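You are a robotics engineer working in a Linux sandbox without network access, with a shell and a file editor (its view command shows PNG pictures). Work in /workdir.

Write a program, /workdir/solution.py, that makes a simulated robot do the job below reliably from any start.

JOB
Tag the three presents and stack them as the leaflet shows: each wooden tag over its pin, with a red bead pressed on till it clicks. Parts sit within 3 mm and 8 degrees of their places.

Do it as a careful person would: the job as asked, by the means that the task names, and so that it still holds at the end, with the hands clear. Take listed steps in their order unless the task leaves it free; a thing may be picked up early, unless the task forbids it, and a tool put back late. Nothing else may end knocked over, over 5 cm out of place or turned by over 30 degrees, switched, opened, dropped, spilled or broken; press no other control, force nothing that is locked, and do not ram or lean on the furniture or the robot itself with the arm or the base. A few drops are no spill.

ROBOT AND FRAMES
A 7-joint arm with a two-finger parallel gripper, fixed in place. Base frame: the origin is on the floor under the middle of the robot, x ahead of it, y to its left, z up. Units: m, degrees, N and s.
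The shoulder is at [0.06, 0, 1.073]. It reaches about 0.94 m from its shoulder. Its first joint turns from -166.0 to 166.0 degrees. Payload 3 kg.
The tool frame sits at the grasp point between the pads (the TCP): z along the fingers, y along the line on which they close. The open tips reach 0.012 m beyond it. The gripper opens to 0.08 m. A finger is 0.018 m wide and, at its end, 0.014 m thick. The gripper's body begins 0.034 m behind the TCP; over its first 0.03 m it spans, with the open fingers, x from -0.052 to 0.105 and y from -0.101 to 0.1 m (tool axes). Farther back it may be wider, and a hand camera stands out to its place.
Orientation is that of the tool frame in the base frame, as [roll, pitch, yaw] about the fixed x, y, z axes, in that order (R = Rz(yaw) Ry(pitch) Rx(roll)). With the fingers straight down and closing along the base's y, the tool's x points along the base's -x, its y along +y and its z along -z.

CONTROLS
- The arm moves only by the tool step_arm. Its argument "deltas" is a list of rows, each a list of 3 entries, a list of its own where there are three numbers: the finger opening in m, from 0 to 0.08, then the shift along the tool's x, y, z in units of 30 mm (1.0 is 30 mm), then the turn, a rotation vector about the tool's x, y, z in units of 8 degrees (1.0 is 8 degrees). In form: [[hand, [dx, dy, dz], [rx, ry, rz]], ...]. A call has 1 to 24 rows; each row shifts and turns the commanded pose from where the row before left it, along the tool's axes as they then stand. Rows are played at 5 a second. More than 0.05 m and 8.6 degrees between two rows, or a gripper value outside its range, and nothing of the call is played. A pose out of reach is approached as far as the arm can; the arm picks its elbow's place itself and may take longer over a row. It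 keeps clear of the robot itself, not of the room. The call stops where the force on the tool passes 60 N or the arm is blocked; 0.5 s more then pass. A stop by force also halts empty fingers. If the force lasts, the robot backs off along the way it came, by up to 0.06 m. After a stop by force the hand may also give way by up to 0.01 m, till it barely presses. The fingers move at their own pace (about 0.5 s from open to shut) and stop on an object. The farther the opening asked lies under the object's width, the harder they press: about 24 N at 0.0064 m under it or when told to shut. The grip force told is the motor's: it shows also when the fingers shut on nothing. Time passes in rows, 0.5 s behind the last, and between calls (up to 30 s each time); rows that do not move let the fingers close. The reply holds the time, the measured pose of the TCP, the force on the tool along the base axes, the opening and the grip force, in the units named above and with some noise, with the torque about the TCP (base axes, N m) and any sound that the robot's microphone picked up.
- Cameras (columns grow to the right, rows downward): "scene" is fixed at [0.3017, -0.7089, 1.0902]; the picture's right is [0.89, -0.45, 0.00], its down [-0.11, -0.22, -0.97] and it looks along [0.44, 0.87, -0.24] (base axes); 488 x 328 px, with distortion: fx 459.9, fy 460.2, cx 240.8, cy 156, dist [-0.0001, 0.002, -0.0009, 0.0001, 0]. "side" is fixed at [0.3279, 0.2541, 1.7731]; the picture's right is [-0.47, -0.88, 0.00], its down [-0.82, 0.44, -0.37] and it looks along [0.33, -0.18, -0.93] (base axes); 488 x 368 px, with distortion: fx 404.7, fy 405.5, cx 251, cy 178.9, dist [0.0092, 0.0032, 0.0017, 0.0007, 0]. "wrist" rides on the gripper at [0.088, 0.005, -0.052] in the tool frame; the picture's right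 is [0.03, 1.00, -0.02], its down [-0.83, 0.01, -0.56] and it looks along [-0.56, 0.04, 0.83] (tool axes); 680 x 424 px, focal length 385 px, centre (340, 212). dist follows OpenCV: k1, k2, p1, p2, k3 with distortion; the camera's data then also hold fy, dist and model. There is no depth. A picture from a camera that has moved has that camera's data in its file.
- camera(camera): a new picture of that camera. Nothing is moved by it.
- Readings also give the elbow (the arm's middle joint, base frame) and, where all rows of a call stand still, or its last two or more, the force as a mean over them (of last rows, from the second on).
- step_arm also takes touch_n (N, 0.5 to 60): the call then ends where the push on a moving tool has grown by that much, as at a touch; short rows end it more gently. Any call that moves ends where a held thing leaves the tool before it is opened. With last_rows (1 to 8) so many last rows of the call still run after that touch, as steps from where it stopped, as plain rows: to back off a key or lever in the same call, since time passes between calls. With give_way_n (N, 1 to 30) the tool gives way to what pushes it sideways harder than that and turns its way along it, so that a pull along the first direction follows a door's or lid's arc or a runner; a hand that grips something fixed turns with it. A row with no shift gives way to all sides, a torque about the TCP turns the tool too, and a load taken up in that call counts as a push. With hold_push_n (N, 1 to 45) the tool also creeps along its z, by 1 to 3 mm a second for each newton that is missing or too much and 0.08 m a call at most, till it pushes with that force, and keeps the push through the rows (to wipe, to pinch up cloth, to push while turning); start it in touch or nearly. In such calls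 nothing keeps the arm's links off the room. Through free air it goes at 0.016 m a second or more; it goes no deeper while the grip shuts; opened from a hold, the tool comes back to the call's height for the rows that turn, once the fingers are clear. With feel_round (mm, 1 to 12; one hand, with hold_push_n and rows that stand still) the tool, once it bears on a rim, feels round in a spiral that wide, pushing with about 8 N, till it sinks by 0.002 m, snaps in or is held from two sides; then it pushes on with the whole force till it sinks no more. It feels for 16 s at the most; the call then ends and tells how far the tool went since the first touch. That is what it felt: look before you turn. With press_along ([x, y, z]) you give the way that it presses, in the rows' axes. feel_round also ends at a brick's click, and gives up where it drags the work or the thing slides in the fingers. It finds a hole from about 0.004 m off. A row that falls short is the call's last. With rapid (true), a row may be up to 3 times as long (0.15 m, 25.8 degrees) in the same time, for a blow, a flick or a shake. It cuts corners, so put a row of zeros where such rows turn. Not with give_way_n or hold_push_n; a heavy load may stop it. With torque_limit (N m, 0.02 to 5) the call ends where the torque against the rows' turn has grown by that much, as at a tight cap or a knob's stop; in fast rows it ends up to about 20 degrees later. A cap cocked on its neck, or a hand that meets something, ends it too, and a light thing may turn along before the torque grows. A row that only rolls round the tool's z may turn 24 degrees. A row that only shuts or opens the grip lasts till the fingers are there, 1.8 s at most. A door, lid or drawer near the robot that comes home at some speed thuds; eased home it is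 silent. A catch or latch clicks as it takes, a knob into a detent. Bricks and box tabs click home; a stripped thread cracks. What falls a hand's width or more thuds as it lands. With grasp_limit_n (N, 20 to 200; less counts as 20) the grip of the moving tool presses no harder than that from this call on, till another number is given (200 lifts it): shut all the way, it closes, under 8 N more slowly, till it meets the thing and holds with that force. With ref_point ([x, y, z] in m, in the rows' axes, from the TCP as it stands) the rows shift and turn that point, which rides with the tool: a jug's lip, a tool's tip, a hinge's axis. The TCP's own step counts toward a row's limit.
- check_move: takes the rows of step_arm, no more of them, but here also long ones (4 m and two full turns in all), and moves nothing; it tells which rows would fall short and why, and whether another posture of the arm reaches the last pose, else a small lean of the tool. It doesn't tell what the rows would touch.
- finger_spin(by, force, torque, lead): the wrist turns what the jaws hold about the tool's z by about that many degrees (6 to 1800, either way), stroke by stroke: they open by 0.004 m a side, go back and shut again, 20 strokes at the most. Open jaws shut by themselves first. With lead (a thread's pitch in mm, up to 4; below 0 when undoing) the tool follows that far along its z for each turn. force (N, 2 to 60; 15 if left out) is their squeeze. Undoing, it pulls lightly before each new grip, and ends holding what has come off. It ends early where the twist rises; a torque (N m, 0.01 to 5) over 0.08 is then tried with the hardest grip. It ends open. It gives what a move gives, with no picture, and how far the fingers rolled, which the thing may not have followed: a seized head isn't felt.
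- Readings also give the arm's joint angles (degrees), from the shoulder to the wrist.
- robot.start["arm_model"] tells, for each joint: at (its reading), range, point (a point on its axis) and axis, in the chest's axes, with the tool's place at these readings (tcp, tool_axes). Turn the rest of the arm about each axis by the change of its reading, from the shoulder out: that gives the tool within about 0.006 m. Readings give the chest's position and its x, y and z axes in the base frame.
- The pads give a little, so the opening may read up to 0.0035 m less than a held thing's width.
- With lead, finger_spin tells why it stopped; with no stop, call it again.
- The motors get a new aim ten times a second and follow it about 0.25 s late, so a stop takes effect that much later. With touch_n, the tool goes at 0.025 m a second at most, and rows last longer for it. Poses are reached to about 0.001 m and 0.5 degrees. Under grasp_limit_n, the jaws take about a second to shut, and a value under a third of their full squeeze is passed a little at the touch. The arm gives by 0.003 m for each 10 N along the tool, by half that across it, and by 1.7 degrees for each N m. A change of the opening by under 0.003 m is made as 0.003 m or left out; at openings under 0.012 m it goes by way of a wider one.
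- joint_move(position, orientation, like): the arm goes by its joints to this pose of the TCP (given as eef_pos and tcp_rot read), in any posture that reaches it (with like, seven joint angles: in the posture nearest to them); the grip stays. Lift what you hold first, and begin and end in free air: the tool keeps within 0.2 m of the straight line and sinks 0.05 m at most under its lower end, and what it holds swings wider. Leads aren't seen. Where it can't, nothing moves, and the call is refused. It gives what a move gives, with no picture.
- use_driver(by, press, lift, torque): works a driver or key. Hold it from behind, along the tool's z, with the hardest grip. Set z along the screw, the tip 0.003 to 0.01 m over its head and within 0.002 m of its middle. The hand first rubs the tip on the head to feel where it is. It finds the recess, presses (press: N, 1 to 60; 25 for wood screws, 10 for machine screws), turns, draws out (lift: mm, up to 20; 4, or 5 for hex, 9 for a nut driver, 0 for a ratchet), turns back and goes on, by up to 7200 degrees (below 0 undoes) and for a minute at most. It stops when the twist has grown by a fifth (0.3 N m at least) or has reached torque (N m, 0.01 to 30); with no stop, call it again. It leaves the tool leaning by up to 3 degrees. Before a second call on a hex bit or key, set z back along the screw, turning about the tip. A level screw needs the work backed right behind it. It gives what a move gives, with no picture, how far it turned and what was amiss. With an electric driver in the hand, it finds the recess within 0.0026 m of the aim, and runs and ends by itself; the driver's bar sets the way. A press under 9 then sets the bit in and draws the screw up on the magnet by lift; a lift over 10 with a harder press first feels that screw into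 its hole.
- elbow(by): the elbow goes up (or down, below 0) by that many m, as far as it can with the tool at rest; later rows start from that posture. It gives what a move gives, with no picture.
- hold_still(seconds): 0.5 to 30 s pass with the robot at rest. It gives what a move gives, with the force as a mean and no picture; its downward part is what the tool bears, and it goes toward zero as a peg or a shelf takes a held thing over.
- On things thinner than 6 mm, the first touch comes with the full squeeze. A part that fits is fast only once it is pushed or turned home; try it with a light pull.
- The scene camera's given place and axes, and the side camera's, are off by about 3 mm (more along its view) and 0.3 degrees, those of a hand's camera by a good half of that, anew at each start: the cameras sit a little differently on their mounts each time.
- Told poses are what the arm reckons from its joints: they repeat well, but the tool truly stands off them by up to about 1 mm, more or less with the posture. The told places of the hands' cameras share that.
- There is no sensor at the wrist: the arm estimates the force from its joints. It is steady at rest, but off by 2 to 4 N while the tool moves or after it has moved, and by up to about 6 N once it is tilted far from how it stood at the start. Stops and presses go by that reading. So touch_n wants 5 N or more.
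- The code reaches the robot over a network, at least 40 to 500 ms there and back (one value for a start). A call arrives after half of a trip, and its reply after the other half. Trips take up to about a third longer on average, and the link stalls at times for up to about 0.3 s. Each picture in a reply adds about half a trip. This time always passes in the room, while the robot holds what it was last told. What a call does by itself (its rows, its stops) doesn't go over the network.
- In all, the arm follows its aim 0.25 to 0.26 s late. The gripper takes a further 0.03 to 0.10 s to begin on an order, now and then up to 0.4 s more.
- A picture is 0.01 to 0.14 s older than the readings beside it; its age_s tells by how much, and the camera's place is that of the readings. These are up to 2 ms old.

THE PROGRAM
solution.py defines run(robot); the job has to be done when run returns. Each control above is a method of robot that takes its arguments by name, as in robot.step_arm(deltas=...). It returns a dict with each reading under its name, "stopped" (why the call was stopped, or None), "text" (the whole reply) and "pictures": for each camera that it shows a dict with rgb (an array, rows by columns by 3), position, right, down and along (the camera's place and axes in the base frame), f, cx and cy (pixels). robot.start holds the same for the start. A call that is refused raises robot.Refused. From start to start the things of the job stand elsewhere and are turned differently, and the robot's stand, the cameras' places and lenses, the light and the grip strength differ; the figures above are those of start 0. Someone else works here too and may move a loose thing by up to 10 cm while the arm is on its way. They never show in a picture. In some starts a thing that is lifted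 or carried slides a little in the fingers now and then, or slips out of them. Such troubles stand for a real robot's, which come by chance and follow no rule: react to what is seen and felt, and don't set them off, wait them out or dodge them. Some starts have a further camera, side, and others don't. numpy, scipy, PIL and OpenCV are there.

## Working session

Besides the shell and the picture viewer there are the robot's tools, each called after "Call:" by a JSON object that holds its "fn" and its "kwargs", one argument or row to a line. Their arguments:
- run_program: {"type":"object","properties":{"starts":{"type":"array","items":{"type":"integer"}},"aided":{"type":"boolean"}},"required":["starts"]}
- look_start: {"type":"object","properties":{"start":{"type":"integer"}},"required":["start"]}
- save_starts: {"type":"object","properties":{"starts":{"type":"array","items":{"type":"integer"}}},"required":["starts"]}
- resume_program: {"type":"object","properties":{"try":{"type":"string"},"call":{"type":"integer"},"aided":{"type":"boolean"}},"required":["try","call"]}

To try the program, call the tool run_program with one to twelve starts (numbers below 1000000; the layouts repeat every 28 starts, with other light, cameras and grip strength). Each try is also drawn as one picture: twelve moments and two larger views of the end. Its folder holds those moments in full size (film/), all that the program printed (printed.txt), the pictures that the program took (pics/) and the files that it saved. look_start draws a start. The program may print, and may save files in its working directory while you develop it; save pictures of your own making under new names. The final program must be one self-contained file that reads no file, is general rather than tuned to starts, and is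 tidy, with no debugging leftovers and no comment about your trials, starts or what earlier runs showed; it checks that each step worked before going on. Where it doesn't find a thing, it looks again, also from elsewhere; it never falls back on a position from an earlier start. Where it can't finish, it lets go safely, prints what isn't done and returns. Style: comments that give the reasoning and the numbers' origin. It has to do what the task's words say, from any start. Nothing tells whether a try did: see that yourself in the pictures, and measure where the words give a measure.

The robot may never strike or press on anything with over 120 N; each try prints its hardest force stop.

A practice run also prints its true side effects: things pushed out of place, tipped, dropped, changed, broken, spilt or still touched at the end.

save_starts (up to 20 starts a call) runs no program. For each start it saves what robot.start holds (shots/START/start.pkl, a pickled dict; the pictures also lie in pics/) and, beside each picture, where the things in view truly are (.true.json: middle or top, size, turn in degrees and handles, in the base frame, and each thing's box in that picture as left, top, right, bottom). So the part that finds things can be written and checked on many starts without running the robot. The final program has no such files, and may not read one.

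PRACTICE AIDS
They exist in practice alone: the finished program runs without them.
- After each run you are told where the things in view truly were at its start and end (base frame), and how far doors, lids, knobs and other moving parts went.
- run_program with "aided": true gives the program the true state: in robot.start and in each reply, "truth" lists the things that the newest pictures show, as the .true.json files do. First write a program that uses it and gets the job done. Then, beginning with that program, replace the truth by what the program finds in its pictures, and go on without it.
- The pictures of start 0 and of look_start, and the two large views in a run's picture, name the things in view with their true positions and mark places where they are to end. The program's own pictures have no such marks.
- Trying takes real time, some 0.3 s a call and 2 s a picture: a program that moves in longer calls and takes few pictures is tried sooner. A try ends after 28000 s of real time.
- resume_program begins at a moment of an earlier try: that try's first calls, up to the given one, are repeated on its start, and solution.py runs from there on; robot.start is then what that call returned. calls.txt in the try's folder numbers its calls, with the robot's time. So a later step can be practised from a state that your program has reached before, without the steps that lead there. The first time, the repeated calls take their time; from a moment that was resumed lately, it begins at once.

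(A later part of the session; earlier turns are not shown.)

```bash
cd /workdir/dev; ls . p; cat p/10_geom.py; cat p/30_vision.py
```

```text
.:
ba.py
ba2.py
ba3.py
base0.py
base1.py
cal007.pkl
cal012.pkl
dbg0.py
dims.py
e1.py
e2.py
e3.py
e4.py
e5.py
leaf.py
old
p
plan.py
t1.py
t2.py
t3.py
t4.py
t5.py
t6.py
t7.py
t8.py
tagims.pkl
tagmask.pkl
tags.py
tags2.py
tags3.py
util.py
vis.py
z.py

p:
10_geom.py
20_outlines.py
30_vision.py
40_view.py
50_arm.py
import itertools

import cv2
import numpy as np
from scipy import fft, ndimage
from scipy.spatial.transform import Rotation

MM = 0.001
UP = np.array([0.0, 0.0, 1.0])


# ---------------------------------------------------------------- geometry
# Poses are 4 x 4 matrices; lengths are in m and angles in degrees.

def pose(position=(0, 0, 0), rotation=None):
    result = np.eye(4)
    result[:3, 3] = position
    if rotation is not None:
        result[:3, :3] = rotation
    return result


def rot(vector):
    """The matrix of a rotation vector given in degrees."""
    return cv2.Rodrigues(np.radians(np.asarray(vector, float)))[0]


def rot_vector(matrix):
    return Rotation.from_matrix(matrix[:3, :3]).as_rotvec(degrees=True)


def inv(frame):
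    return pose(-frame[:3, :3].T @ frame[:3, 3], frame[:3, :3].T)


def apply(frame, points):
    return np.asarray(points) @ frame[:3, :3].T + frame[:3, 3]


def shifted(frame, shift):
    return pose(frame[:3, 3] + shift, frame[:3, :3])


def level_pose(position, yaw):
    return pose(position, rot(UP * yaw))


def yaw_of(frame):
    return np.degrees(np.arctan2(frame[1, 0] - frame[0, 1], frame[0, 0] + frame[1, 1]))


def tilt_of(frame):
    return np.degrees(np.arccos(np.clip(frame[2, 2], -1, 1)))


def wrap(angle):
    return (angle + 180) % 360 - 180


def norm(vectors):
    return np.linalg.norm(vectors, axis=-1)


def unit(vectors):
    return vectors / np.maximum(norm(vectors), 1e-12)[..., None]


def apart(a, b):
    """Distance and angle between two poses."""
    return norm(a[:3, 3] - b[:3, 3]), norm(rot_vector(inv(a) @ b))


class Block:
    """A box in space: it stands for a thing that hides others or may be hit."""

    def __init__(self, frame, low, high):
        low, high = np.minimum(low, high), np.maximum(low, high)
        self.frame = frame @ pose((low + high) / 2)
        self.half = (high - low) / 2

    def distance(self, points):
        """How far outside the points lie (below 0: inside)."""
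        beyond = np.abs(apply(inv(self.frame), points)) - self.half
        return norm(np.maximum(beyond, 0)) + np.minimum(beyond.max(-1), 0)

    def hides(self, eye, points):
        local = inv(self.frame)
        start = apply(local, eye)
        ray = apply(local, points) - start + 1e-12
        a, b = (-self.half - start) / ray, (self.half - start) / ray
        enter, leave = np.minimum(a, b).max(-1), np.maximum(a, b).min(-1)
        return (enter < leave) & (enter < 1) & (leave > 0)

    def corners(self):
        return apply(self.frame, np.array(list(itertools.product((-1, 1), repeat=3))) * self.half)


# ---------------------------------------------------------------- the parts

class Part:
    """A thing of the job: the edges by which it is known, and where it was last seen.

    Its measures are nominal mm, of which each is `mm` metres long in this kit.
    An edge sample has a point, a tangent and a direction across the edge. If it
    is `signed`, the colour mix `channel` falls in that direction; else any
    contrast will do. `faces` are the two normals that decide whether it shows.
    """
    base = None                 # the part that it is to sit on
    seat = np.zeros(3)          # where on that

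    def __init__(self, name, low, high, channel):
        self.name = name
        self.low, self.high = np.array(low, float), np.array(high, float)
        self.channel = np.array(channel, np.float32)
        self.mm = 0.96 * MM     # kits come a few percent under nominal; this is measured later
        self.frame = None
        self.samples = []

    def add_edge(self, a, b, across, faces, signed, spacing, radius=0.0):
        count = max(1, round(norm(b - a) / spacing))
        for share in (np.arange(count) + 0.5) / count:
            self.samples.append((a + (b - a) * share, unit(b - a), across, *faces, signed, radius))

    def add_loop(self, corners, spacing):
        corners = np.c_[corners, np.zeros(len(corners))]
        for a, b in zip(corners, np.roll(corners, -1, 0)):
            self.add_edge(a, b, unit(np.cross(b - a, UP)), (UP, UP), True, spacing)

    def finish(self, inset, outset):
        (self.points, self.tangents, self.across, self.face_a, self.face_b,
         self.signed, self.radius) = (np.array(column) for column in zip(*self.samples))
        # The signed edges of the top face are the pattern that is searched for, and colours
        # are sampled on both sides of them.
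        self.pattern = self.signed & (self.face_a[:, 2] > 0.9)
        marks, across = self.points[self.pattern], self.across[self.pattern]
        self.patches = marks - across * inset, marks + across * outset

    def edges(self, eye):
        """Point, tangent, way across and signedness of the edges seen from `eye`."""
        sight = unit(eye - self.points)
        a, b = (sight * self.face_a).sum(1), (sight * self.face_b).sum(1)
        # Marks need a face that isn't seen edge-on; a rounded edge counts only as outline.
        shown = np.where(self.signed, a > 0.25, a * b < 0)
        out = unit(np.cross(self.tangents, sight))
        out *= np.sign((out * self.across).sum(1))[:, None]
        points = self.points + out * self.radius[:, None]
        return points[shown], self.tangents[shown], self.across[shown], self.signed[shown]

    def at(self, points):
        return apply(self.frame, np.asarray(points) * self.mm)

    def middle(self):
        return self.at((self.low + self.high) / 2)

    def body(self):
        return Block(self.frame, self.low * self.mm, self.high * self.mm)

    def blocks(self):
        return [self.body()]

    def goal(self):
        return self.base.frame @ pose(self.seat * self.mm)


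class Present(Part):
    """A box with a pin where its two ribbons cross; its origin is the middle of its top."""
    HEIGHT, ROUNDING, PIN_HEIGHT = 45.0, 2.2, 12.6
    STEP, YAW_STEP = 2.2 * MM, 4

    def __init__(self, name, size, pin, ribbon, channel, colours_fit):
        half = np.array([size[0], size[1], self.HEIGHT]) / 2
        middle = -UP * half[2]
        super().__init__(name, middle - half, middle + half, channel)
        self.pin = np.array([*pin, 0.0])
        self.colours_fit = colours_fit
        axes = np.eye(3)
        for i, j, si, sj in itertools.product(range(3), range(3), (-1, 1), (-1, 1)):
            if i == j:
                continue
            k = 3 - i - j
            face, side, run = si * axes[i], sj * axes[j], axes[k] * (half[k] - 2)
            if i < j:
                core = middle + face * (half[i] - self.ROUNDING) + side * (half[j] - self.ROUNDING)
                self.add_edge(core - run, core + run, unit(face + side), (face, side),
                              False, 3.0, self.ROUNDING)
            if j < 2 and face[2] >= 0:
                line = middle + face * half[i] + axes[j] * pin[j] + side * ribbon / 2
                stretches = [(-run, run)]
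                if i == 2:
                    gap = ribbon / 2 + 1
                    stretches = [(-run, axes[k] * (pin[k] - gap)), (axes[k] * (pin[k] + gap), run)]
                for a, b in stretches:
                    self.add_edge(line + a, line + b, side, (face, face), True, 2.0)
        self.finish(4, 5)

    def blocks(self):
        low, high = self.pin - (2, 2, 0), self.pin + (2, 2, self.PIN_HEIGHT)
        return [self.body(), Block(self.frame, low * self.mm, high * self.mm)]


class Tag(Part):
    """A flat cut-out; its origin is the middle of its hole, on the upper face."""
    THICKNESS = 3.1
    STEP, YAW_STEP = 1.1 * MM, 4

    def __init__(self, name, outlines, handle):
        loops = [np.array(loop.split(), float).reshape(-1, 2) / 10 for loop in outlines.split(";")]
        super().__init__(name, [*loops[0].min(0), -self.THICKNESS], [*loops[0].max(0), 0],
                         (1.0, 0.0, -0.6))
        self.handle = np.array([*handle, -self.THICKNESS])
        for loop in loops:
            self.add_loop(loop, 1.0)
        self.finish(0.8, 1.5)

    def edges(self, eye):
        # The cut sides are burnt black, so a side that faces the eye is always darker than
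        # the top. Behind the other edges there may be anything.
        sight = unit(eye - self.points)
        return self.points, self.tangents, self.across, (sight * self.across).sum(1) > 0.1

    @staticmethod
    def colours_fit(wood, _):
        return wood[0] > 1.1 * wood[2]


class Bead(Part):
    """A ball with a flat, bored foot; its origin is the ball's centre."""
    RADIUS, FOOT = 9.0, 7.2
    STEP, YAW_STEP = 1.8 * MM, 360

    def __init__(self):
        r = self.RADIUS
        super().__init__("red bead", (-r, -r, -self.FOOT), (r, r, r), (1.0, -0.7, -0.3))
        angles = np.linspace(0, 2 * np.pi, 60, endpoint=False)
        self.circle = np.c_[np.cos(angles), np.sin(angles)]
        self.add_loop(self.circle * r, 1.0)
        self.finish(3, 6)
        self.clicked = False

    def edges(self, eye):
        sight = unit(eye)
        first = unit(np.cross(sight, (0.6, 0.8, 0.0)))
        out = self.circle @ np.array([first, np.cross(sight, first)])
        sine = self.RADIUS / norm(eye)
        rim = self.RADIUS * (out * np.sqrt(max(1 - sine ** 2, 0)) + sight * sine)
        return rim, np.cross(sight, out), out, np.ones(len(out), bool)

    @staticmethod
    def colours_fit(ball, _):
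        return ball[0] > 1.7 * ball[1]


class Board(Part):
    """The grey work board, darker than the table; its origin is the middle of its top."""
    STEP, YAW_STEP = 6 * MM, 2

    def __init__(self):
        super().__init__("board", (-380, -145, -9), (380, 145, 0), (-0.5, -0.3, -0.2))
        self.add_loop(np.array([(-1, -1), (1, -1), (1, 1), (-1, 1)]) * self.high[:2], 6.0)
        self.finish(15, 15)

    @staticmethod
    def colours_fit(board, table):
        return table.sum() > board.sum()


def make_kit():
    """The parts, with their sizes and places as the leaflet's view from above shows them."""
    brown = Present("brown present", (250, 150), (-78, 18), 8.1, (0.7, -1.0, 0.3),
                    lambda ribbon, paper: ribbon[0] > 1.4 * ribbon[1] and paper[0] > paper[2])
    green = Present("green present", (54, 130), (0, 44), 7.6, (0.4, 0.3, 0.3),
                    lambda ribbon, paper: ribbon[0] > 1.3 * paper[0] and paper[1] > paper[0])
    starry = Present("starry present", (54, 115), (0, 37), 7.5, (-0.4, -0.3, -0.3),
                     lambda ribbon, paper: paper[0] > 1.3 * ribbon[0] and ribbon[1] > ribbon[0])
    for present, x in ((green, 3), (starry, 90)):
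        present.base, present.seat = brown, np.array([x, 0, Present.HEIGHT])
    # A tag's handle lies where its two sides are nearest to parallel.
    tags = [Tag("reindeer tag", REINDEER_OUTLINE, (-2.6, -36.0)),
            Tag("nutcracker tag", NUTCRACKER_OUTLINE, (0.0, -40.0)),
            Tag("candy cane tag", CANDY_OUTLINE, (-2.5, -34.5))]
    presents = [brown, green, starry]
    for tag, present in zip(tags, presents):
        tag.base, tag.seat = present, present.pin + UP * Tag.THICKNESS
    return presents, tags, [Bead() for _ in presents]
```

```bash
cd /workdir/dev; cat p/40_view.py; cat p/50_arm.py
```

```text
# ---------------------------------------------------------------- pictures

GAMMA = 2.2


def finger_blocks(tool, opening):
    """What the fingers hide: the pads, and the shanks that slant outward above them."""
    blocks = []
    for side in (-1, 1):
        frame = tool @ pose((0, side * opening / 2, 0))
        for low, high in (((-11, -1, -16), (11, 17, 14)), ((-13, 2, -45), (13, 30, -6))):
            blocks.append(Block(frame, *(np.array([low, high]) * (1, side, 1) * MM)))
    return blocks


class Optics:
    """What holds for all wrist pictures of one run."""

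    def __init__(self):
        self.correction = np.eye(4)     # from the camera's told pose to its true one
        self.gain = np.ones(3, np.float32)      # takes out the colour cast


class View:
    """A picture of the wrist camera, with where camera and fingers were."""

    def __init__(self, picture, tool, opening, optics):
        self.rgb = np.asarray(picture["rgb"])
        axes = np.c_[picture["right"], picture["down"], picture["along"]]
        self.told = pose(picture["position"], Rotation.from_matrix(axes).as_matrix())
        self.f = float(picture["f"])
        self.centre = np.array([picture["cx"], picture["cy"]]) - 0.5    # as a pixel index
        self.size = np.array(self.rgb.shape[1::-1])
        self.tool, self.optics = tool, optics
        self.arm_error = np.zeros(3)
        self.in_the_way = finger_blocks(tool, opening)

    @property
    def camera(self):
        return shifted(self.told @ self.optics.correction, self.arm_error)

    def project(self, points):
        local = apply(inv(self.camera), points)
        return self.f * local[..., :2] / np.maximum(local[..., 2:], 1e-4) + self.centre

    def shows(self, points, blocks=()):
        pixels, eye = self.project(points), self.camera[:3, 3]
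        shown = ((pixels > 4) & (pixels < self.size - 5)).all(-1)
        for block in (*self.in_the_way, *blocks):
            shown &= ~block.hides(eye, points)
        return shown

    def colours(self, pixels):
        rows_columns = np.moveaxis(pixels[..., ::-1], -1, 0)
        planes = [ndimage.map_coordinates(self.rgb[..., k], rows_columns, np.float32,
                                          order=1, mode="nearest") for k in range(3)]
        return np.stack(planes, -1) * self.optics.gain


def match_edges(view, part, frame, reach, blocks):
    """Look for each of the part's edges within `reach` pixels across it.

    Gives, for all edges in sight: where they are in space, how many pixels they move
    for each m of shift, how far off they were found, if they were, and which of the
    part's axes they run along.
    """
    camera = view.camera
    points, tangents, across, signed = part.edges(apply(inv(frame), camera[:3, 3]) / part.mm)
    points = apply(frame, points * part.mm)
    shown = view.shows(points, blocks)
    points, signed, axis = points[shown], signed[shown], np.abs(tangents[shown]).argmax(1)
    tangents, across = tangents[shown] @ frame[:3, :3].T, across[shown] @ frame[:3, :3].T
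    pixels = view.project(points)
    along = unit(view.project(points + tangents * 1e-4) - pixels)
    normal = along[:, ::-1] * (1, -1)
    normal *= np.sign((normal * (view.project(points + across * 1e-4) - pixels)).sum(1))[:, None]

    steps = np.arange(-reach - 2.0, reach + 2.01, 0.5)
    line = pixels[:, None] + normal[:, None] * steps[:, None]
    profile = sum(view.colours(line + along[:, None] * k) for k in (-1, 0, 1)) / 3
    # Blur mixes light, not grey values: with the gamma left in, edges shift to their dark side.
    grey = profile.max(1).mean(1)[:, None] + 3
    light = (profile / grey[..., None]) ** GAMMA * grey[..., None] / GAMMA
    slope = 2 * ndimage.gaussian_filter1d(light, 1.4, axis=1, order=1, mode="nearest")
    strength = np.where(signed[:, None], -slope @ part.channel, norm(slope) / np.sqrt(3))
    before, middle, after = strength[:, :-2], strength[:, 1:-1], strength[:, 2:]
    # The threshold lies over the grain and over the soft shadows of the hand.
    floor = 1.0 + 0.01 * grey
    peaks = np.where((middle >= before) & (middle > after) & (middle > floor), middle, 0)
    merit = np.sqrt(peaks) * np.exp(-0.5 * (steps[1:-1] / reach) ** 2)
    best = np.arange(len(points)), merit.argmax(1)
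    bend = np.minimum(before[best] - 2 * middle[best] + after[best], -1e-6)
    offset = steps[1:-1][best[1]] + 0.25 * (before[best] - after[best]) / bend
    found = merit[best] > 0

    local = apply(inv(camera), points)
    pull = np.c_[normal, -(normal * local[:, :2]).sum(1) / local[:, 2]] * view.f / local[:, 2:]
    return points, pull @ camera[:3, :3].T, np.where(found, offset, 0), found, axis


class Fit:
    """A fitted pose, from `seen` edge samples along each axis of which `matched` match."""

    def __init__(self, frame, matched, seen):
        self.frame, self.count = frame, seen.sum()
        # A box that has slid along itself still matches its long edges: the worst axis counts.
        self.score = min((matched / np.maximum(seen, 1))[seen >= min(12, seen.max())])


def fit_part(views, part, frame, slack, reaches=(8, 5, 3, 2, 2), blocks=(), calibrate=False):
    """Fit a part's pose to its edges in the views, by robust Gauss-Newton steps.

    `slack` tells how far the pose may differ from `frame` (three shifts in mm and
    three turns in degrees, base axes). With `calibrate`, the camera's mounting and
    the part's size are fitted too, and each view may be off by the arm's own error.
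    """
    optics, prior = views[0].optics, frame
    spread = np.r_[np.array(slack[:3]) * MM, slack[3:]]
    if calibrate:
        # The robot's data: mounting off by 2 mm (more along the view) and 0.2 degrees;
        # tool poses off by up to 1 mm, though much alike nearby. Sizes differ by some percent.
        spread = np.r_[spread, 0.05, np.array([2, 2, 3]) * MM, [0.2] * 3,
                       [0.15 * MM] * 3 * len(views)]
    for reach in reaches:
        normal, gradient = np.diag(spread ** -2.0), np.zeros(len(spread))
        gradient[:6] = np.r_[prior[:3, 3] - frame[:3, 3], rot_vector(prior @ inv(frame))]
        if calibrate:
            gradient[7:] = -np.r_[optics.correction[:3, 3], rot_vector(optics.correction),
                                  np.ravel([view.arm_error for view in views])]
        gradient /= spread ** 2
        matched, seen = np.zeros(3), np.zeros(3)
        for k, view in enumerate(views):
            points, pull, offset, found, axis = match_edges(view, part, frame, reach, blocks)
            arm = points - frame[:3, 3]
            rows = np.zeros((len(points), len(spread)))
            rows[:, :6] = np.c_[pull, np.radians(np.cross(arm, pull))]
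            if calibrate:
                axes, eye = view.camera[:3, :3], view.camera[:3, 3]
                rows[:, 6:13] = np.c_[(pull * arm).sum(1), -pull @ axes,
                                      -np.radians(np.cross(points - eye, pull)) @ axes]
                rows[:, 13 + 3 * k:16 + 3 * k] = -pull
            weight = found / (1 + (offset / (0.3 * reach + 0.3)) ** 2) ** 2
            normal += rows.T @ (rows * weight[:, None])
            gradient += rows.T @ (offset * weight)
            matched += np.bincount(axis, found & (np.abs(offset) < 1.5), 3)
            seen += np.bincount(axis, minlength=3)
        step = np.linalg.solve(normal, gradient)
        frame = pose(frame[:3, 3] + step[:3], rot(step[3:6]) @ frame[:3, :3])
        if calibrate:
            part.mm *= 1 + step[6]
            optics.correction = optics.correction @ pose(step[7:10], rot(step[10:13]))
            for view, shift in zip(views, step[13:].reshape(-1, 3)):
                view.arm_error = view.arm_error + shift
    return Fit(frame, matched, seen)


def colours_fit(views, part, frame, blocks):
    """Whether the colours on both sides of the part's pattern are its own."""
    sides = []
    for patch in part.patches:
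        points = apply(frame, patch * part.mm)
        sides.append(np.vstack([view.colours(view.project(points))[view.shows(points, blocks)]
                                for view in views]))
    return min(map(len, sides)) > 0 and part.colours_fit(*(np.median(side, 0) for side in sides))


def search_part(views, part, plane, reach, keep, yaw_range=180):
    """The best places for a part's top pattern on a plane, within `reach` (x, y) of its origin.

    Edge directions are correlated, not brightness, so shadows and exposure don't count.
    Several views agree only on what does lie in the plane, not on the leaflet's drawings.
    """
    marks = part.points[part.pattern, :2] @ (1, 1j) * part.mm / part.STEP
    across = part.across[part.pattern, :2] @ (1, 1j)
    sizes = [fft.next_fast_len(int(2 * (r / part.STEP + np.abs(marks).max())) + 2) for r in reach]
    x, y = np.meshgrid(*((np.arange(size) - size // 2) * part.STEP for size in sizes))
    points = apply(plane, np.stack([x, y, np.zeros_like(x)], -1))
    field, cover = 0, 0
    for view in views:
        valid = cv2.resize(view.shows(points[::4, ::4]).astype(np.uint8), sizes)
        picture = view.colours(view.project(points))
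        mix = picture @ part.channel / (ndimage.gaussian_filter(picture.mean(2), 2) + 15)
        slope = (ndimage.gaussian_filter(mix, 1, order=(0, 1))
                 + 1j * ndimage.gaussian_filter(mix, 1, order=(1, 0)))
        field, cover = field - valid * slope / (np.abs(slope) + 0.03), cover + valid
    field = fft.fft2((field / np.maximum(cover, 1)).astype(np.complex64))
    best, best_yaw = np.zeros(x.shape, np.float32), np.zeros(x.shape)
    for yaw in range(-yaw_range, yaw_range, part.YAW_STEP):
        turn = np.exp(1j * np.radians(yaw))
        cells = np.round(marks * turn)
        pattern = np.zeros(x.shape, np.complex64)
        np.add.at(pattern, (cells.imag.astype(int), cells.real.astype(int)), across * turn)
        score = fft.ifft2(field * np.conj(fft.fft2(pattern))).real / len(marks)
        best_yaw[score > best] = yaw
        best = np.maximum(best, score)
    best *= (np.abs(x) <= reach[0]) & (np.abs(y) <= reach[1])
    peaks = np.argwhere((best == ndimage.maximum_filter(best, 7)) & (best > 0.05))
    peaks = sorted(map(tuple, peaks), key=lambda cell: -best[cell])[:keep]
    DEBUG_SCORES[:] = [best[c] for c in peaks]
    return [plane @ level_pose((x[cell], y[cell], 0), best_yaw[cell]) for cell in peaks]
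DEBUG_SCORES = []


# ---------------------------------------------------------------- the arm

SHOULDER = np.array([0.06, 0.0, 1.073])
FINGERS_DOWN = np.diag([-1.0, 1.0, -1.0])
TIP = 12 * MM               # how far the fingertips reach beyond the TCP
WIDE = 0.08


def azimuth(point):
    return np.degrees(np.arctan2(point[1] - SHOULDER[1], point[0] - SHOULDER[0]))


def outward(point):
    return unit((point - SHOULDER) * (1, 1, 0))


def radius_of(point):
    return norm((point - SHOULDER)[..., :2])


def hand_pose(position, heading, lean=(0, 0, 0)):
    """Fingers down and the camera looking toward `heading`, then turned by `lean`."""
    return pose(position, rot(lean) @ rot(UP * heading) @ FINGERS_DOWN)


def heading_and_lean(tool):
    """Undoes hand_pose. The heading is counted so that it never crosses the wrist's stop,
    which lies 135 degrees to the right of the arm's direction."""
    axis = np.cross(-UP, tool[:3, 2])
    lean = unit(axis) * np.degrees(np.arctan2(norm(axis), -tool[2, 2]))
    middle = azimuth(tool[:3, 3]) + 45
    return middle + wrap(yaw_of(rot(-lean) @ tool[:3, :3] @ FINGERS_DOWN) - middle), lean


def between(start, end, share):
    (heading_a, lean_a), (heading_b, lean_b) = heading_and_lean(start), heading_and_lean(end)
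    return hand_pose(start[:3, 3] + (end[:3, 3] - start[:3, 3]) * share,
                     heading_a + (heading_b - heading_a) * share,
                     lean_a + (lean_b - lean_a) * share)


class Arm:
    """Moves to absolute poses. The robot's rows add to its last aim, so that is tracked."""

    def __init__(self, robot):
        self.robot = robot
        self.optics = Optics()
        self.opening = WIDE
        self.read(robot.start)
        self.aim = self.tool
        first = View(robot.start["pictures"]["wrist"], self.tool, WIDE, self.optics)
        self.mount = inv(self.tool) @ first.told

    def read(self, reply):
        self.reply = reply
        self.tool = pose(reply["eef_pos"],
                         Rotation.from_euler("xyz", reply["tcp_rot"], degrees=True).as_matrix())
        self.width = reply["gripper_width"]
        self.force = np.array(reply.get("mean force", reply["force"]))

    def rows_to(self, start, end, stride):
        (heading_a, lean_a), (heading_b, lean_b) = heading_and_lean(start), heading_and_lean(end)
        turn = np.hypot(heading_b - heading_a, norm(lean_b - lean_a))
        count = max(1, int(np.ceil(max(apart(start, end)[0] / stride, turn / 7.5))))
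        poses = [between(start, end, k / count) for k in range(count + 1)]
        steps = [inv(a) @ b for a, b in zip(poses, poses[1:])]
        return [[self.opening, (step[:3, 3] / 0.03).tolist(), (rot_vector(step) / 8).tolist()]
                for step in steps]

    def move(self, *targets, stride=0.035, rest=0, **options):
        """Go through the poses, `stride` m a row; tells why the robot stopped, if it did."""
        rows = []
        for target in targets:
            rows += self.rows_to(self.aim, target, stride)
            self.aim = target
        rows += [[self.opening, [0, 0, 0], [0, 0, 0]]] * rest
        for first in range(0, len(rows), 24):
            self.read(self.robot.step_arm(deltas=rows[first:first + 24], **options))
            if self.reply["stopped"]:
                break
        distance, angle = apart(self.aim, self.tool)
        if self.reply["stopped"] or distance > 2.5 * MM or angle > 1:
            self.aim = self.tool
        return self.reply["stopped"]

    def grip(self, opening, **options):
        self.opening = float(np.clip(opening, 0, WIDE))
        self.move(rest=2, **options)
        return self.width

    def look(self):
        picture = self.robot.camera(camera="wrist")["pictures"]["wrist"]
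        return View(picture, self.tool, self.width, self.optics)
```

```bash
cd /workdir/dev; cat p/20_outlines.py; cat dbg0.py; cat vis.py; cat util.py; cat t8.py; cat e5.py
```

```text
# ---------------------------------------------------------------- the tags' outlines
# Traced from close pictures, upright as on the leaflet: x y pairs in 0.1 mm from the middle of
# the hole. The outer loop comes first, then the cut-outs; the wood is always on the left.

REINDEER_OUTLINE = """
    43 -538 55 -536 70 -528 95 -503 106 -481 119 -432 119 -406 116 -384 104 -353 102 -336 101
    -316 110 -263 111 -233 104 -204 96 -157 96 -125 100 -116 107 -110 135 -103 151 -93 162 -83
    180 -53 189 -10 188 -2 179 -3 126 -16 111 -23 80 -44 67 -42 64 -35 122 -5 196 30 244 59 267
    80 279 97 293 128 295 167 290 193 279 225 269 232 260 229 262 217 277 187 277 162 274 137
    268 120 261 111 254 109 249 115 252 138 250 156 240 195 219 229 210 239 202 240 196 236 196
    228 211 212 223 187 229 164 232 148 232 122 228 98 220 80 210 73 207 73 204 77 201 113 182
    165 165 188 157 189 152 185 153 178 166 156 178 120 185 87 183 68 179 56 170 45 163 42 155
    40 150 44 147 76 141 99 134 114 129 118 125 118 120 114 121 107 129 87 129 45 122 29 107 18
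    72 5 65 4 60 14 61 34 56 61 45 81 35 87 28 82 36 59 35 46 30 39 2 47 -14 46 -32 40 -37 43
    -35 66 -37 71 -45 73 -50 69 -56 60 -61 31 -65 25 -80 37 -88 49 -93 60 -96 79 -95 94 -90 112
    -71 149 -70 158 -75 164 -83 163 -93 152 -106 130 -114 99 -118 58 -125 61 -152 89 -164 114
    -172 139 -174 174 -171 208 -161 250 -160 265 -166 270 -172 270 -181 258 -189 218 -191 198
    -192 146 -179 90 -185 88 -201 99 -212 113 -216 127 -218 153 -202 196 -203 205 -211 208 -222
    199 -235 149 -240 147 -254 170 -260 197 -260 219 -267 222 -270 217 -270 209 -263 169 -252
    135 -242 116 -230 100 -200 68 -161 48 -154 42 -155 20 -152 2 -142 -31 -135 -44 -116 -67 -97
    -74 -85 -85 -85 -97 -96 -109 -138 -138 -142 -154 -142 -165 -137 -175 -119 -200 -104 -205 -75
    -207 -67 -216 -69 -231 -78 -267 -97 -304 -120 -329 -153 -349 -170 -369 -173 -387 -173 -410
    -170 -427 -159 -457 -137 -487 -114 -507 -96 -519 -67 -533 -42 -541 -7 -546 34 -543; -17 -14
    -20 -6 -22 6 -13 18 -6 21 5 21 18 15 21 6 22 -1 14 -18 -1 -23"""
NUTCRACKER_OUTLINE = """
    86 -839 93 -830 95 -812 92 -799 85 -789 73 -786 52 -786 46 -779 55 -773 79 -774 82 -771 81
    -732 84 -701 75 -679 76 -653 82 -592 89 -582 103 -575 107 -569 111 -549 128 -529 134 -514
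    134 -483 138 -438 133 -329 141 -314 141 -301 135 -278 123 -268 56 -265 52 -260 51 -254 54
    -245 61 -238 58 -220 71 -208 76 -198 68 -171 69 -159 75 -150 70 -136 77 -55 68 -42 37 -39 33
    -37 34 -33 45 -16 47 -2 44 15 33 34 25 39 15 44 -9 47 -33 37 -45 17 -47 7 -47 -12 -35 -36
    -42 -38 -56 -38 -69 -41 -78 -50 -72 -139 -79 -151 -70 -164 -77 -197 -71 -208 -59 -220 -63
    -236 -53 -254 -53 -264 -58 -266 -129 -267 -140 -274 -144 -285 -146 -309 -136 -332 -140 -423
    -136 -474 -137 -514 -129 -533 -111 -555 -104 -578 -89 -583 -84 -592 -76 -676 -83 -700 -80
    -770 -75 -773 -49 -772 -43 -777 -47 -784 -77 -784 -85 -787 -92 -793 -95 -809 -90 -825 -76
    -840 -62 -846 -40 -844 -29 -837 -20 -829 -13 -813 -8 -790 -8 -737 0 -729 5 -732 10 -742 11
    -785 14 -802 21 -820 35 -833 50 -842 72 -846; -73 -406 -65 -400 -50 -403 -34 -401 24 -403 52
    -399 48 -394 37 -393 -24 -389 -62 -394 -73 -387 -74 -381 -73 -373 -63 -368 -48 -371 -20 -371
    30 -374 58 -368 65 -371 73 -379 70 -390 62 -397 71 -406 72 -416 66 -424 61 -426 28 -422 -30
    -419 -59 -426 -68 -422 -73 -415; 44 -577 36 -569 18 -500 18 -492 44 -481 67 -479 72 -482 77
    -491 90 -533 99 -556 100 -566 90 -577 84 -580 61 -583; -99 -565 -95 -548 -73 -482 -62 -480
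    -20 -490 -19 -497 -31 -552 -39 -572 -45 -578 -64 -581 -97 -571; -11 -683 -17 -662 -12 -628
    -13 -573 -7 -561 2 -559 9 -565 13 -577 12 -630 15 -670 10 -685 4 -690 -2 -690; -73 -344 -64
    -338 25 -342 61 -338 67 -341 73 -349 72 -360 60 -366 28 -362 -34 -361 -50 -365 -63 -366 -71
    -359 -74 -352; -17 -457 -8 -451 15 -453 20 -462 34 -453 68 -447 78 -446 83 -453 81 -460 75
    -467 42 -480 30 -478 21 -471 19 -480 15 -484 -6 -483 -14 -481 -19 -471; -15 -23 -24 -12 -27
    -2 -26 9 -19 19 -7 26 13 25 24 15 26 1 26 -10 16 -22 8 -26 -8 -26; -44 -259 -40 -256 -30
    -256 -33 -250 -32 -245 -21 -236 -13 -232 -4 -234 16 -234 32 -246 29 -251 23 -253 -21 -256
    -22 -259 -15 -270 -17 -275 -20 -278 -37 -277 -46 -270; -18 -139 -18 -123 -30 -111 -24 -106
    -12 -104 -6 -91 -2 -88 9 -101 25 -105 16 -119 19 -138 14 -139 -1 -136 -16 -143; -27 -477 -68
    -472 -78 -464 -80 -453 -72 -444 -61 -445 -30 -453 -25 -459 -25 -474"""
CANDY_OUTLINE = """
    40 -705 54 -692 59 -681 60 -661 59 -641 52 -621 53 -614 26 -492 28 -469 34 -466 39 -469 93
    -528 97 -515 98 -485 104 -476 116 -474 164 -475 171 -471 150 -456 114 -439 107 -433 127 -401
    135 -370 139 -346 139 -314 125 -269 154 -258 169 -242 180 -214 185 -168 184 -150 176 -118
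    162 -90 146 -69 131 -54 104 -36 89 -30 50 -20 48 -17 50 7 39 31 20 45 9 47 -9 47 -26 41 -43
    27 -48 13 -49 -1 -46 -18 -35 -31 -34 -35 -66 -66 -82 -91 -97 -127 -104 -158 -105 -208 -95
    -277 -101 -281 -140 -284 -165 -296 -179 -313 -187 -331 -190 -354 -190 -371 -186 -399 -171
    -438 -149 -471 -130 -484 -133 -494 -137 -498 -140 -508 -168 -568 -166 -572 -156 -569 -127
    -549 -111 -547 -100 -557 -89 -577 -81 -582 -73 -558 -66 -516 -60 -511 -55 -512 -49 -519 -43
    -559 -35 -597 -19 -684 -10 -696 -2 -703 11 -708 22 -709; -13 -260 -18 -239 -24 -197 -25 -165
    -17 -128 -2 -108 15 -98 34 -96 62 -104 85 -122 93 -134 103 -155 103 -173 93 -217 91 -238 87
    -242 55 -238 18 -244 13 -253 2 -262 -10 -266; -58 -384 -64 -369 -71 -332 -71 -321 -68 -312
    -59 -302 -45 -298 -33 -297 -23 -305 -17 -321 -11 -348 -11 -370 -13 -377 -26 -389 -45 -393;
    -10 -639 -22 -576 -11 -560 5 -543 14 -540 23 -546 34 -612 8 -644 -4 -648; 112 -241 108 -234
    108 -219 115 -207 137 -182 151 -158 158 -154 162 -154 169 -163 169 -176 158 -228 152 -239
    143 -247 136 -250 122 -250; -76 -285 -83 -244 -50 -204 -44 -200 -42 -203 -30 -273 -39 -281
    -71 -291; 74 -93 63 -83 62 -78 67 -65 79 -47 83 -45 102 -52 125 -72 125 -77 120 -87 102
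    -109; -83 -144 -84 -133 -74 -104 -59 -84 -56 -84 -43 -88 -29 -105 -27 -111 -27 -124 -35 -133
    -53 -139 -65 -148 -77 -151; -11 -21 -19 -14 -25 -4 -21 13 -16 18 -6 24 10 22 20 12 24 6 23
    -9 7 -26; 104 -411 100 -411 95 -406 94 -392 84 -385 66 -380 25 -381 19 -374 19 -368 25 -363
    51 -362 72 -364 93 -371 104 -384 108 -397 108 -408; -145 -448 -145 -434 -142 -422 -130 -408
    -120 -402 -76 -388 -71 -392 -70 -399 -75 -404 -122 -421 -132 -435 -130 -456 -133 -459 -139
    -458; -43 -459 -45 -448 -38 -415 -33 -406 -25 -404 -17 -411 -4 -430 -23 -455 -34 -465; 82
    -435 65 -436 48 -430 28 -412 19 -392 20 -387 26 -382 39 -404 56 -416 63 -418 86 -417 91 -422
    90 -430; -122 -466 -119 -461 -116 -458 -100 -456 -84 -442 -80 -433 -75 -411 -73 -409 -67
    -409 -64 -413 -65 -430 -76 -454 -88 -466 -106 -475 -117 -474"""


import pickle
np.set_printoptions(suppress=True,precision=2,linewidth=200)
PICS=[]
LOG=open('log.txt','w',buffering=1)
def log(*a): print(*a,file=LOG)
class Spy:
    def __init__(s,r): s.r=r;s.start=r.start;s.Refused=r.Refused;s.n=0;s.last=r.start
    def __getattr__(s,name):
        def call(**k):
            o=getattr(s.r,name)(**k);s.n+=1
            if name=='camera':
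                PICS.append(dict(name=str(s.n),pic=o['pictures'][k['camera']],p=np.array(s.last['eef_pos']),R=Rotation.from_euler('xyz',s.last['tcp_rot'],degrees=True).as_matrix(),w=s.last['gripper_width'],truth=o.get('truth')));s.truth=o.get('truth')
                log(f'   #{s.n} pic {len(PICS)-1}')
            elif 'eef_pos' in o:
                s.last=o;ex={a:b for a,b in o.items() if a not in ('stopped','text','t','eef_pos','tcp_rot','force','moment','gripper_width','grasp_force','joint angles','elbow','chest position','chest axes','truth','pictures','mean force') and 'joints allow' not in a}
                log(f"   #{s.n} {o['t']} {name[:5]} n={len(k.get('deltas',[]))}",{a:b for a,b in k.items() if a!='deltas'} or '',np.array(o['eef_pos'])*1e3,'F',o.get('mean force',o['force']),'w',round(o['gripper_width']*1e3,1),o['grasp_force'],'q',[round(x) for x in o['joint angles']],o['stopped'] or '',ex or '')
            return o
        return call
def show(F): return f'{F[:3,3]*1e3} yaw {yaw_of(F):.1f} tilt {tilt_of(F):.1f}'
import glob as _g,time
for _f in sorted(_g.glob('/workdir/dev/p/*.py')): exec(compile(open(_f).read(),_f,'exec'))
from util import *
np.set_printoptions(suppress=True,precision=2,linewidth=200)
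def load(r):
    P=pickle.load(open(f'/workdir/runs/{r}/pics.pkl','rb'));o=Optics();V=[]
    for p in P:
        v=View(p['pic'],pose(p['p'],p['R']),p['w'],o);v.name=p['name'];v.truth=p['truth'];V.append(v)
    return o,V
def overlay(v,shape,frame,blocks=(),k=2,im=None):
    if im is None: im=cv2.resize(np.uint8(255*(v.rgb/255)**.7),None,fx=k,fy=k,interpolation=cv2.INTER_CUBIC)
    pts,pull,off,found,_=match_edges(v,shape,frame,2,blocks)
    for u,o,f in zip(v.project(pts),off,found):
        cv2.circle(im,tuple(np.int32(np.round(((u+.5)*k-.5)*16))),14,(0,255,0) if f and abs(o)<.7 else (255,255,0) if f and abs(o)<1.5 else (0,80,255),-1,cv2.LINE_AA,4)
    return im
def true_frame(part,t,s):
    if isinstance(part,Present): return level_pose([*t['centre'][:2],t['centre'][2]+.0165*s],t['yaw'])
    return level_pose(t['centre'],t['yaw'])@pose(-(part.low+part.high)/2*s*MM)
import json,pickle,glob,numpy as np,cv2
def truth(s):
    T={}
    for f in sorted(glob.glob(f'/workdir/shots/{s}/pics/*.true.json')):
        for t in json.load(open(f))['things']:
            T[(t['name'],tuple(t.get('centre',t.get('top',[]))))]=t
    return list(T.values())
def start(s): return pickle.load(open(f'/workdir/shots/{s}/start.pkl','rb'))
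def sheet(ims,cols,path,labels=None):
    h=max(i.shape[0] for i in ims);w=max(i.shape[1] for i in ims)
    rows=(len(ims)+cols-1)//cols
    S=np.zeros((rows*h,cols*w,3),np.uint8)
    for k,i in enumerate(ims):
        if i.ndim==2: i=np.dstack([i]*3)
        S[k//cols*h:k//cols*h+i.shape[0],k%cols*w:k%cols*w+i.shape[1]]=i
        if labels is not None: cv2.putText(S,str(labels[k]),(k%cols*w+4,k//cols*h+18),0,0.6,(255,255,0),2)
    cv2.imwrite(path,S[...,::-1])
from vis import *
import sys
out={}
for r in (113,116,117,118,121,127,129,132,133,135,136,137):
    o,V=load('012_start%d'%r);T=truth(r%28);s=T[0]['size'][0]/.25;P,G,Bd=make_kit();br=P[0];t0=time.time();L=[]
    for v in V[:4]:
        az=azimuth(v.tool[:3,3]);pl=level_pose(np.array([.06,0,.795])+rot(UP*az)@(.66,0,0),az)
        c=search_part([v],br,pl,(.3,.35),3);fs=[fit_part([v],br,x,(20,20,15,1,1,5)) for x in c]
        L.append(' '.join('%.2f/%.2f%s'%(a,f.score,'*' if norm(f.frame[:2,3]-T[0]['centre'][:2])<.015 and abs(wrap(yaw_of(f.frame)-T[0]['yaw']))<5 else '') for a,f in zip(DEBUG_SCORES,fs)))
        if v is V[1]: F=max(fs,key=lambda f:f.score).frame
    print(r,' | '.join(L),'%.1fs'%(time.time()-t0))
    f=fit_part(V[:8],br,F,(20,20,20,1,1,5),(12,10,8,5,3,3,2,2,2,2),calibrate=True);br.frame=f.frame
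    print('   s %.4f true %.4f'%(br.mm*1e3,s),'err',(f.frame[:3,3]-[*T[0]['centre'][:2],T[0]['foot_top_z'][0]+.045*s])*1e3,'corr',o.correction[:3,3]*1e3,'%.2f'%f.score,end=' ')
    b=Board();b.mm=br.mm;z=f.frame[2,3]-45*br.mm;az=azimuth(f.frame[:3,3])
    c=search_part(V[:4],b,level_pose([*f.frame[:2,3],z],az-90),(.3,.25),2,90);fb=fit_part(V[:4],b,c[0],(20,20,1,.1,.1,5),(20,12,8,5,3,2),br.blocks());print('board %.2f'%fb.score,np.array(DEBUG_SCORES),fb.frame[:2,3]*1e3)
    sz=[]
    for v in V[1:3]:
        p,pull,off,fd,ax=match_edges(v,b,fb.frame,14,br.blocks());l=apply(inv(fb.frame),p+unit(pull*(1,1,0))*(off/norm(pull[:,:2]))[:,None]);sz.append(np.c_[l[:,:2],ax][fd])
    sz=np.vstack(sz);print('   size',[round((np.median(sz[(sz[:,2]!=k)&(sz[:,k]>0),k])-np.median(sz[(sz[:,2]!=k)&(sz[:,k]<0),k]))/br.mm,1) for k in (0,1)])
    out[r]=(br.mm,o.correction,f.frame,fb.frame)
pickle.dump(out,open('cal012.pkl','wb'))
def run(robot):
  try:
    r=Spy(robot);a=Arm(r);T=robot.start['truth'];B=np.array(T[0]['centre']);assert 'brown' in T[0]['name']
    def see(name,p,h,d,lean=(0,0,0)):
        H=hand_pose((0,0,0),h,lean);c=H@a.mount;ray=c[:3,:3]@unit(np.array([0,-.08,1.]))
        G=shifted(H,p-ray*d-c[:3,3]);G=shifted(G,-outward(G[:3,3])*max(0,radius_of(G[:3,3])-.76))
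        a.move(G,rest=1,stride=.045);a.look();PICS[-1]['name']=name
    az=azimuth(B)
    for d in (-36,-12,12,36):
        see('survey',np.array([.06,0,.75])+rot(UP*(az+d))@(.62,0,0),az+d,.5)
    see('cal',B,az,.3);see('cal',B,az-80,.2);see('cal',B,az+60,.22,rot(UP*(az+60))@(0,18,0));see('cal',B,az+160,.24)
    for t in T[1:]:
        if 'tagging' in t['name']: continue
        p=np.array(t['centre']);see(t['name'],p,azimuth(p),.25)
  finally: pickle.dump(PICS,open('pics.pkl','wb'))
```

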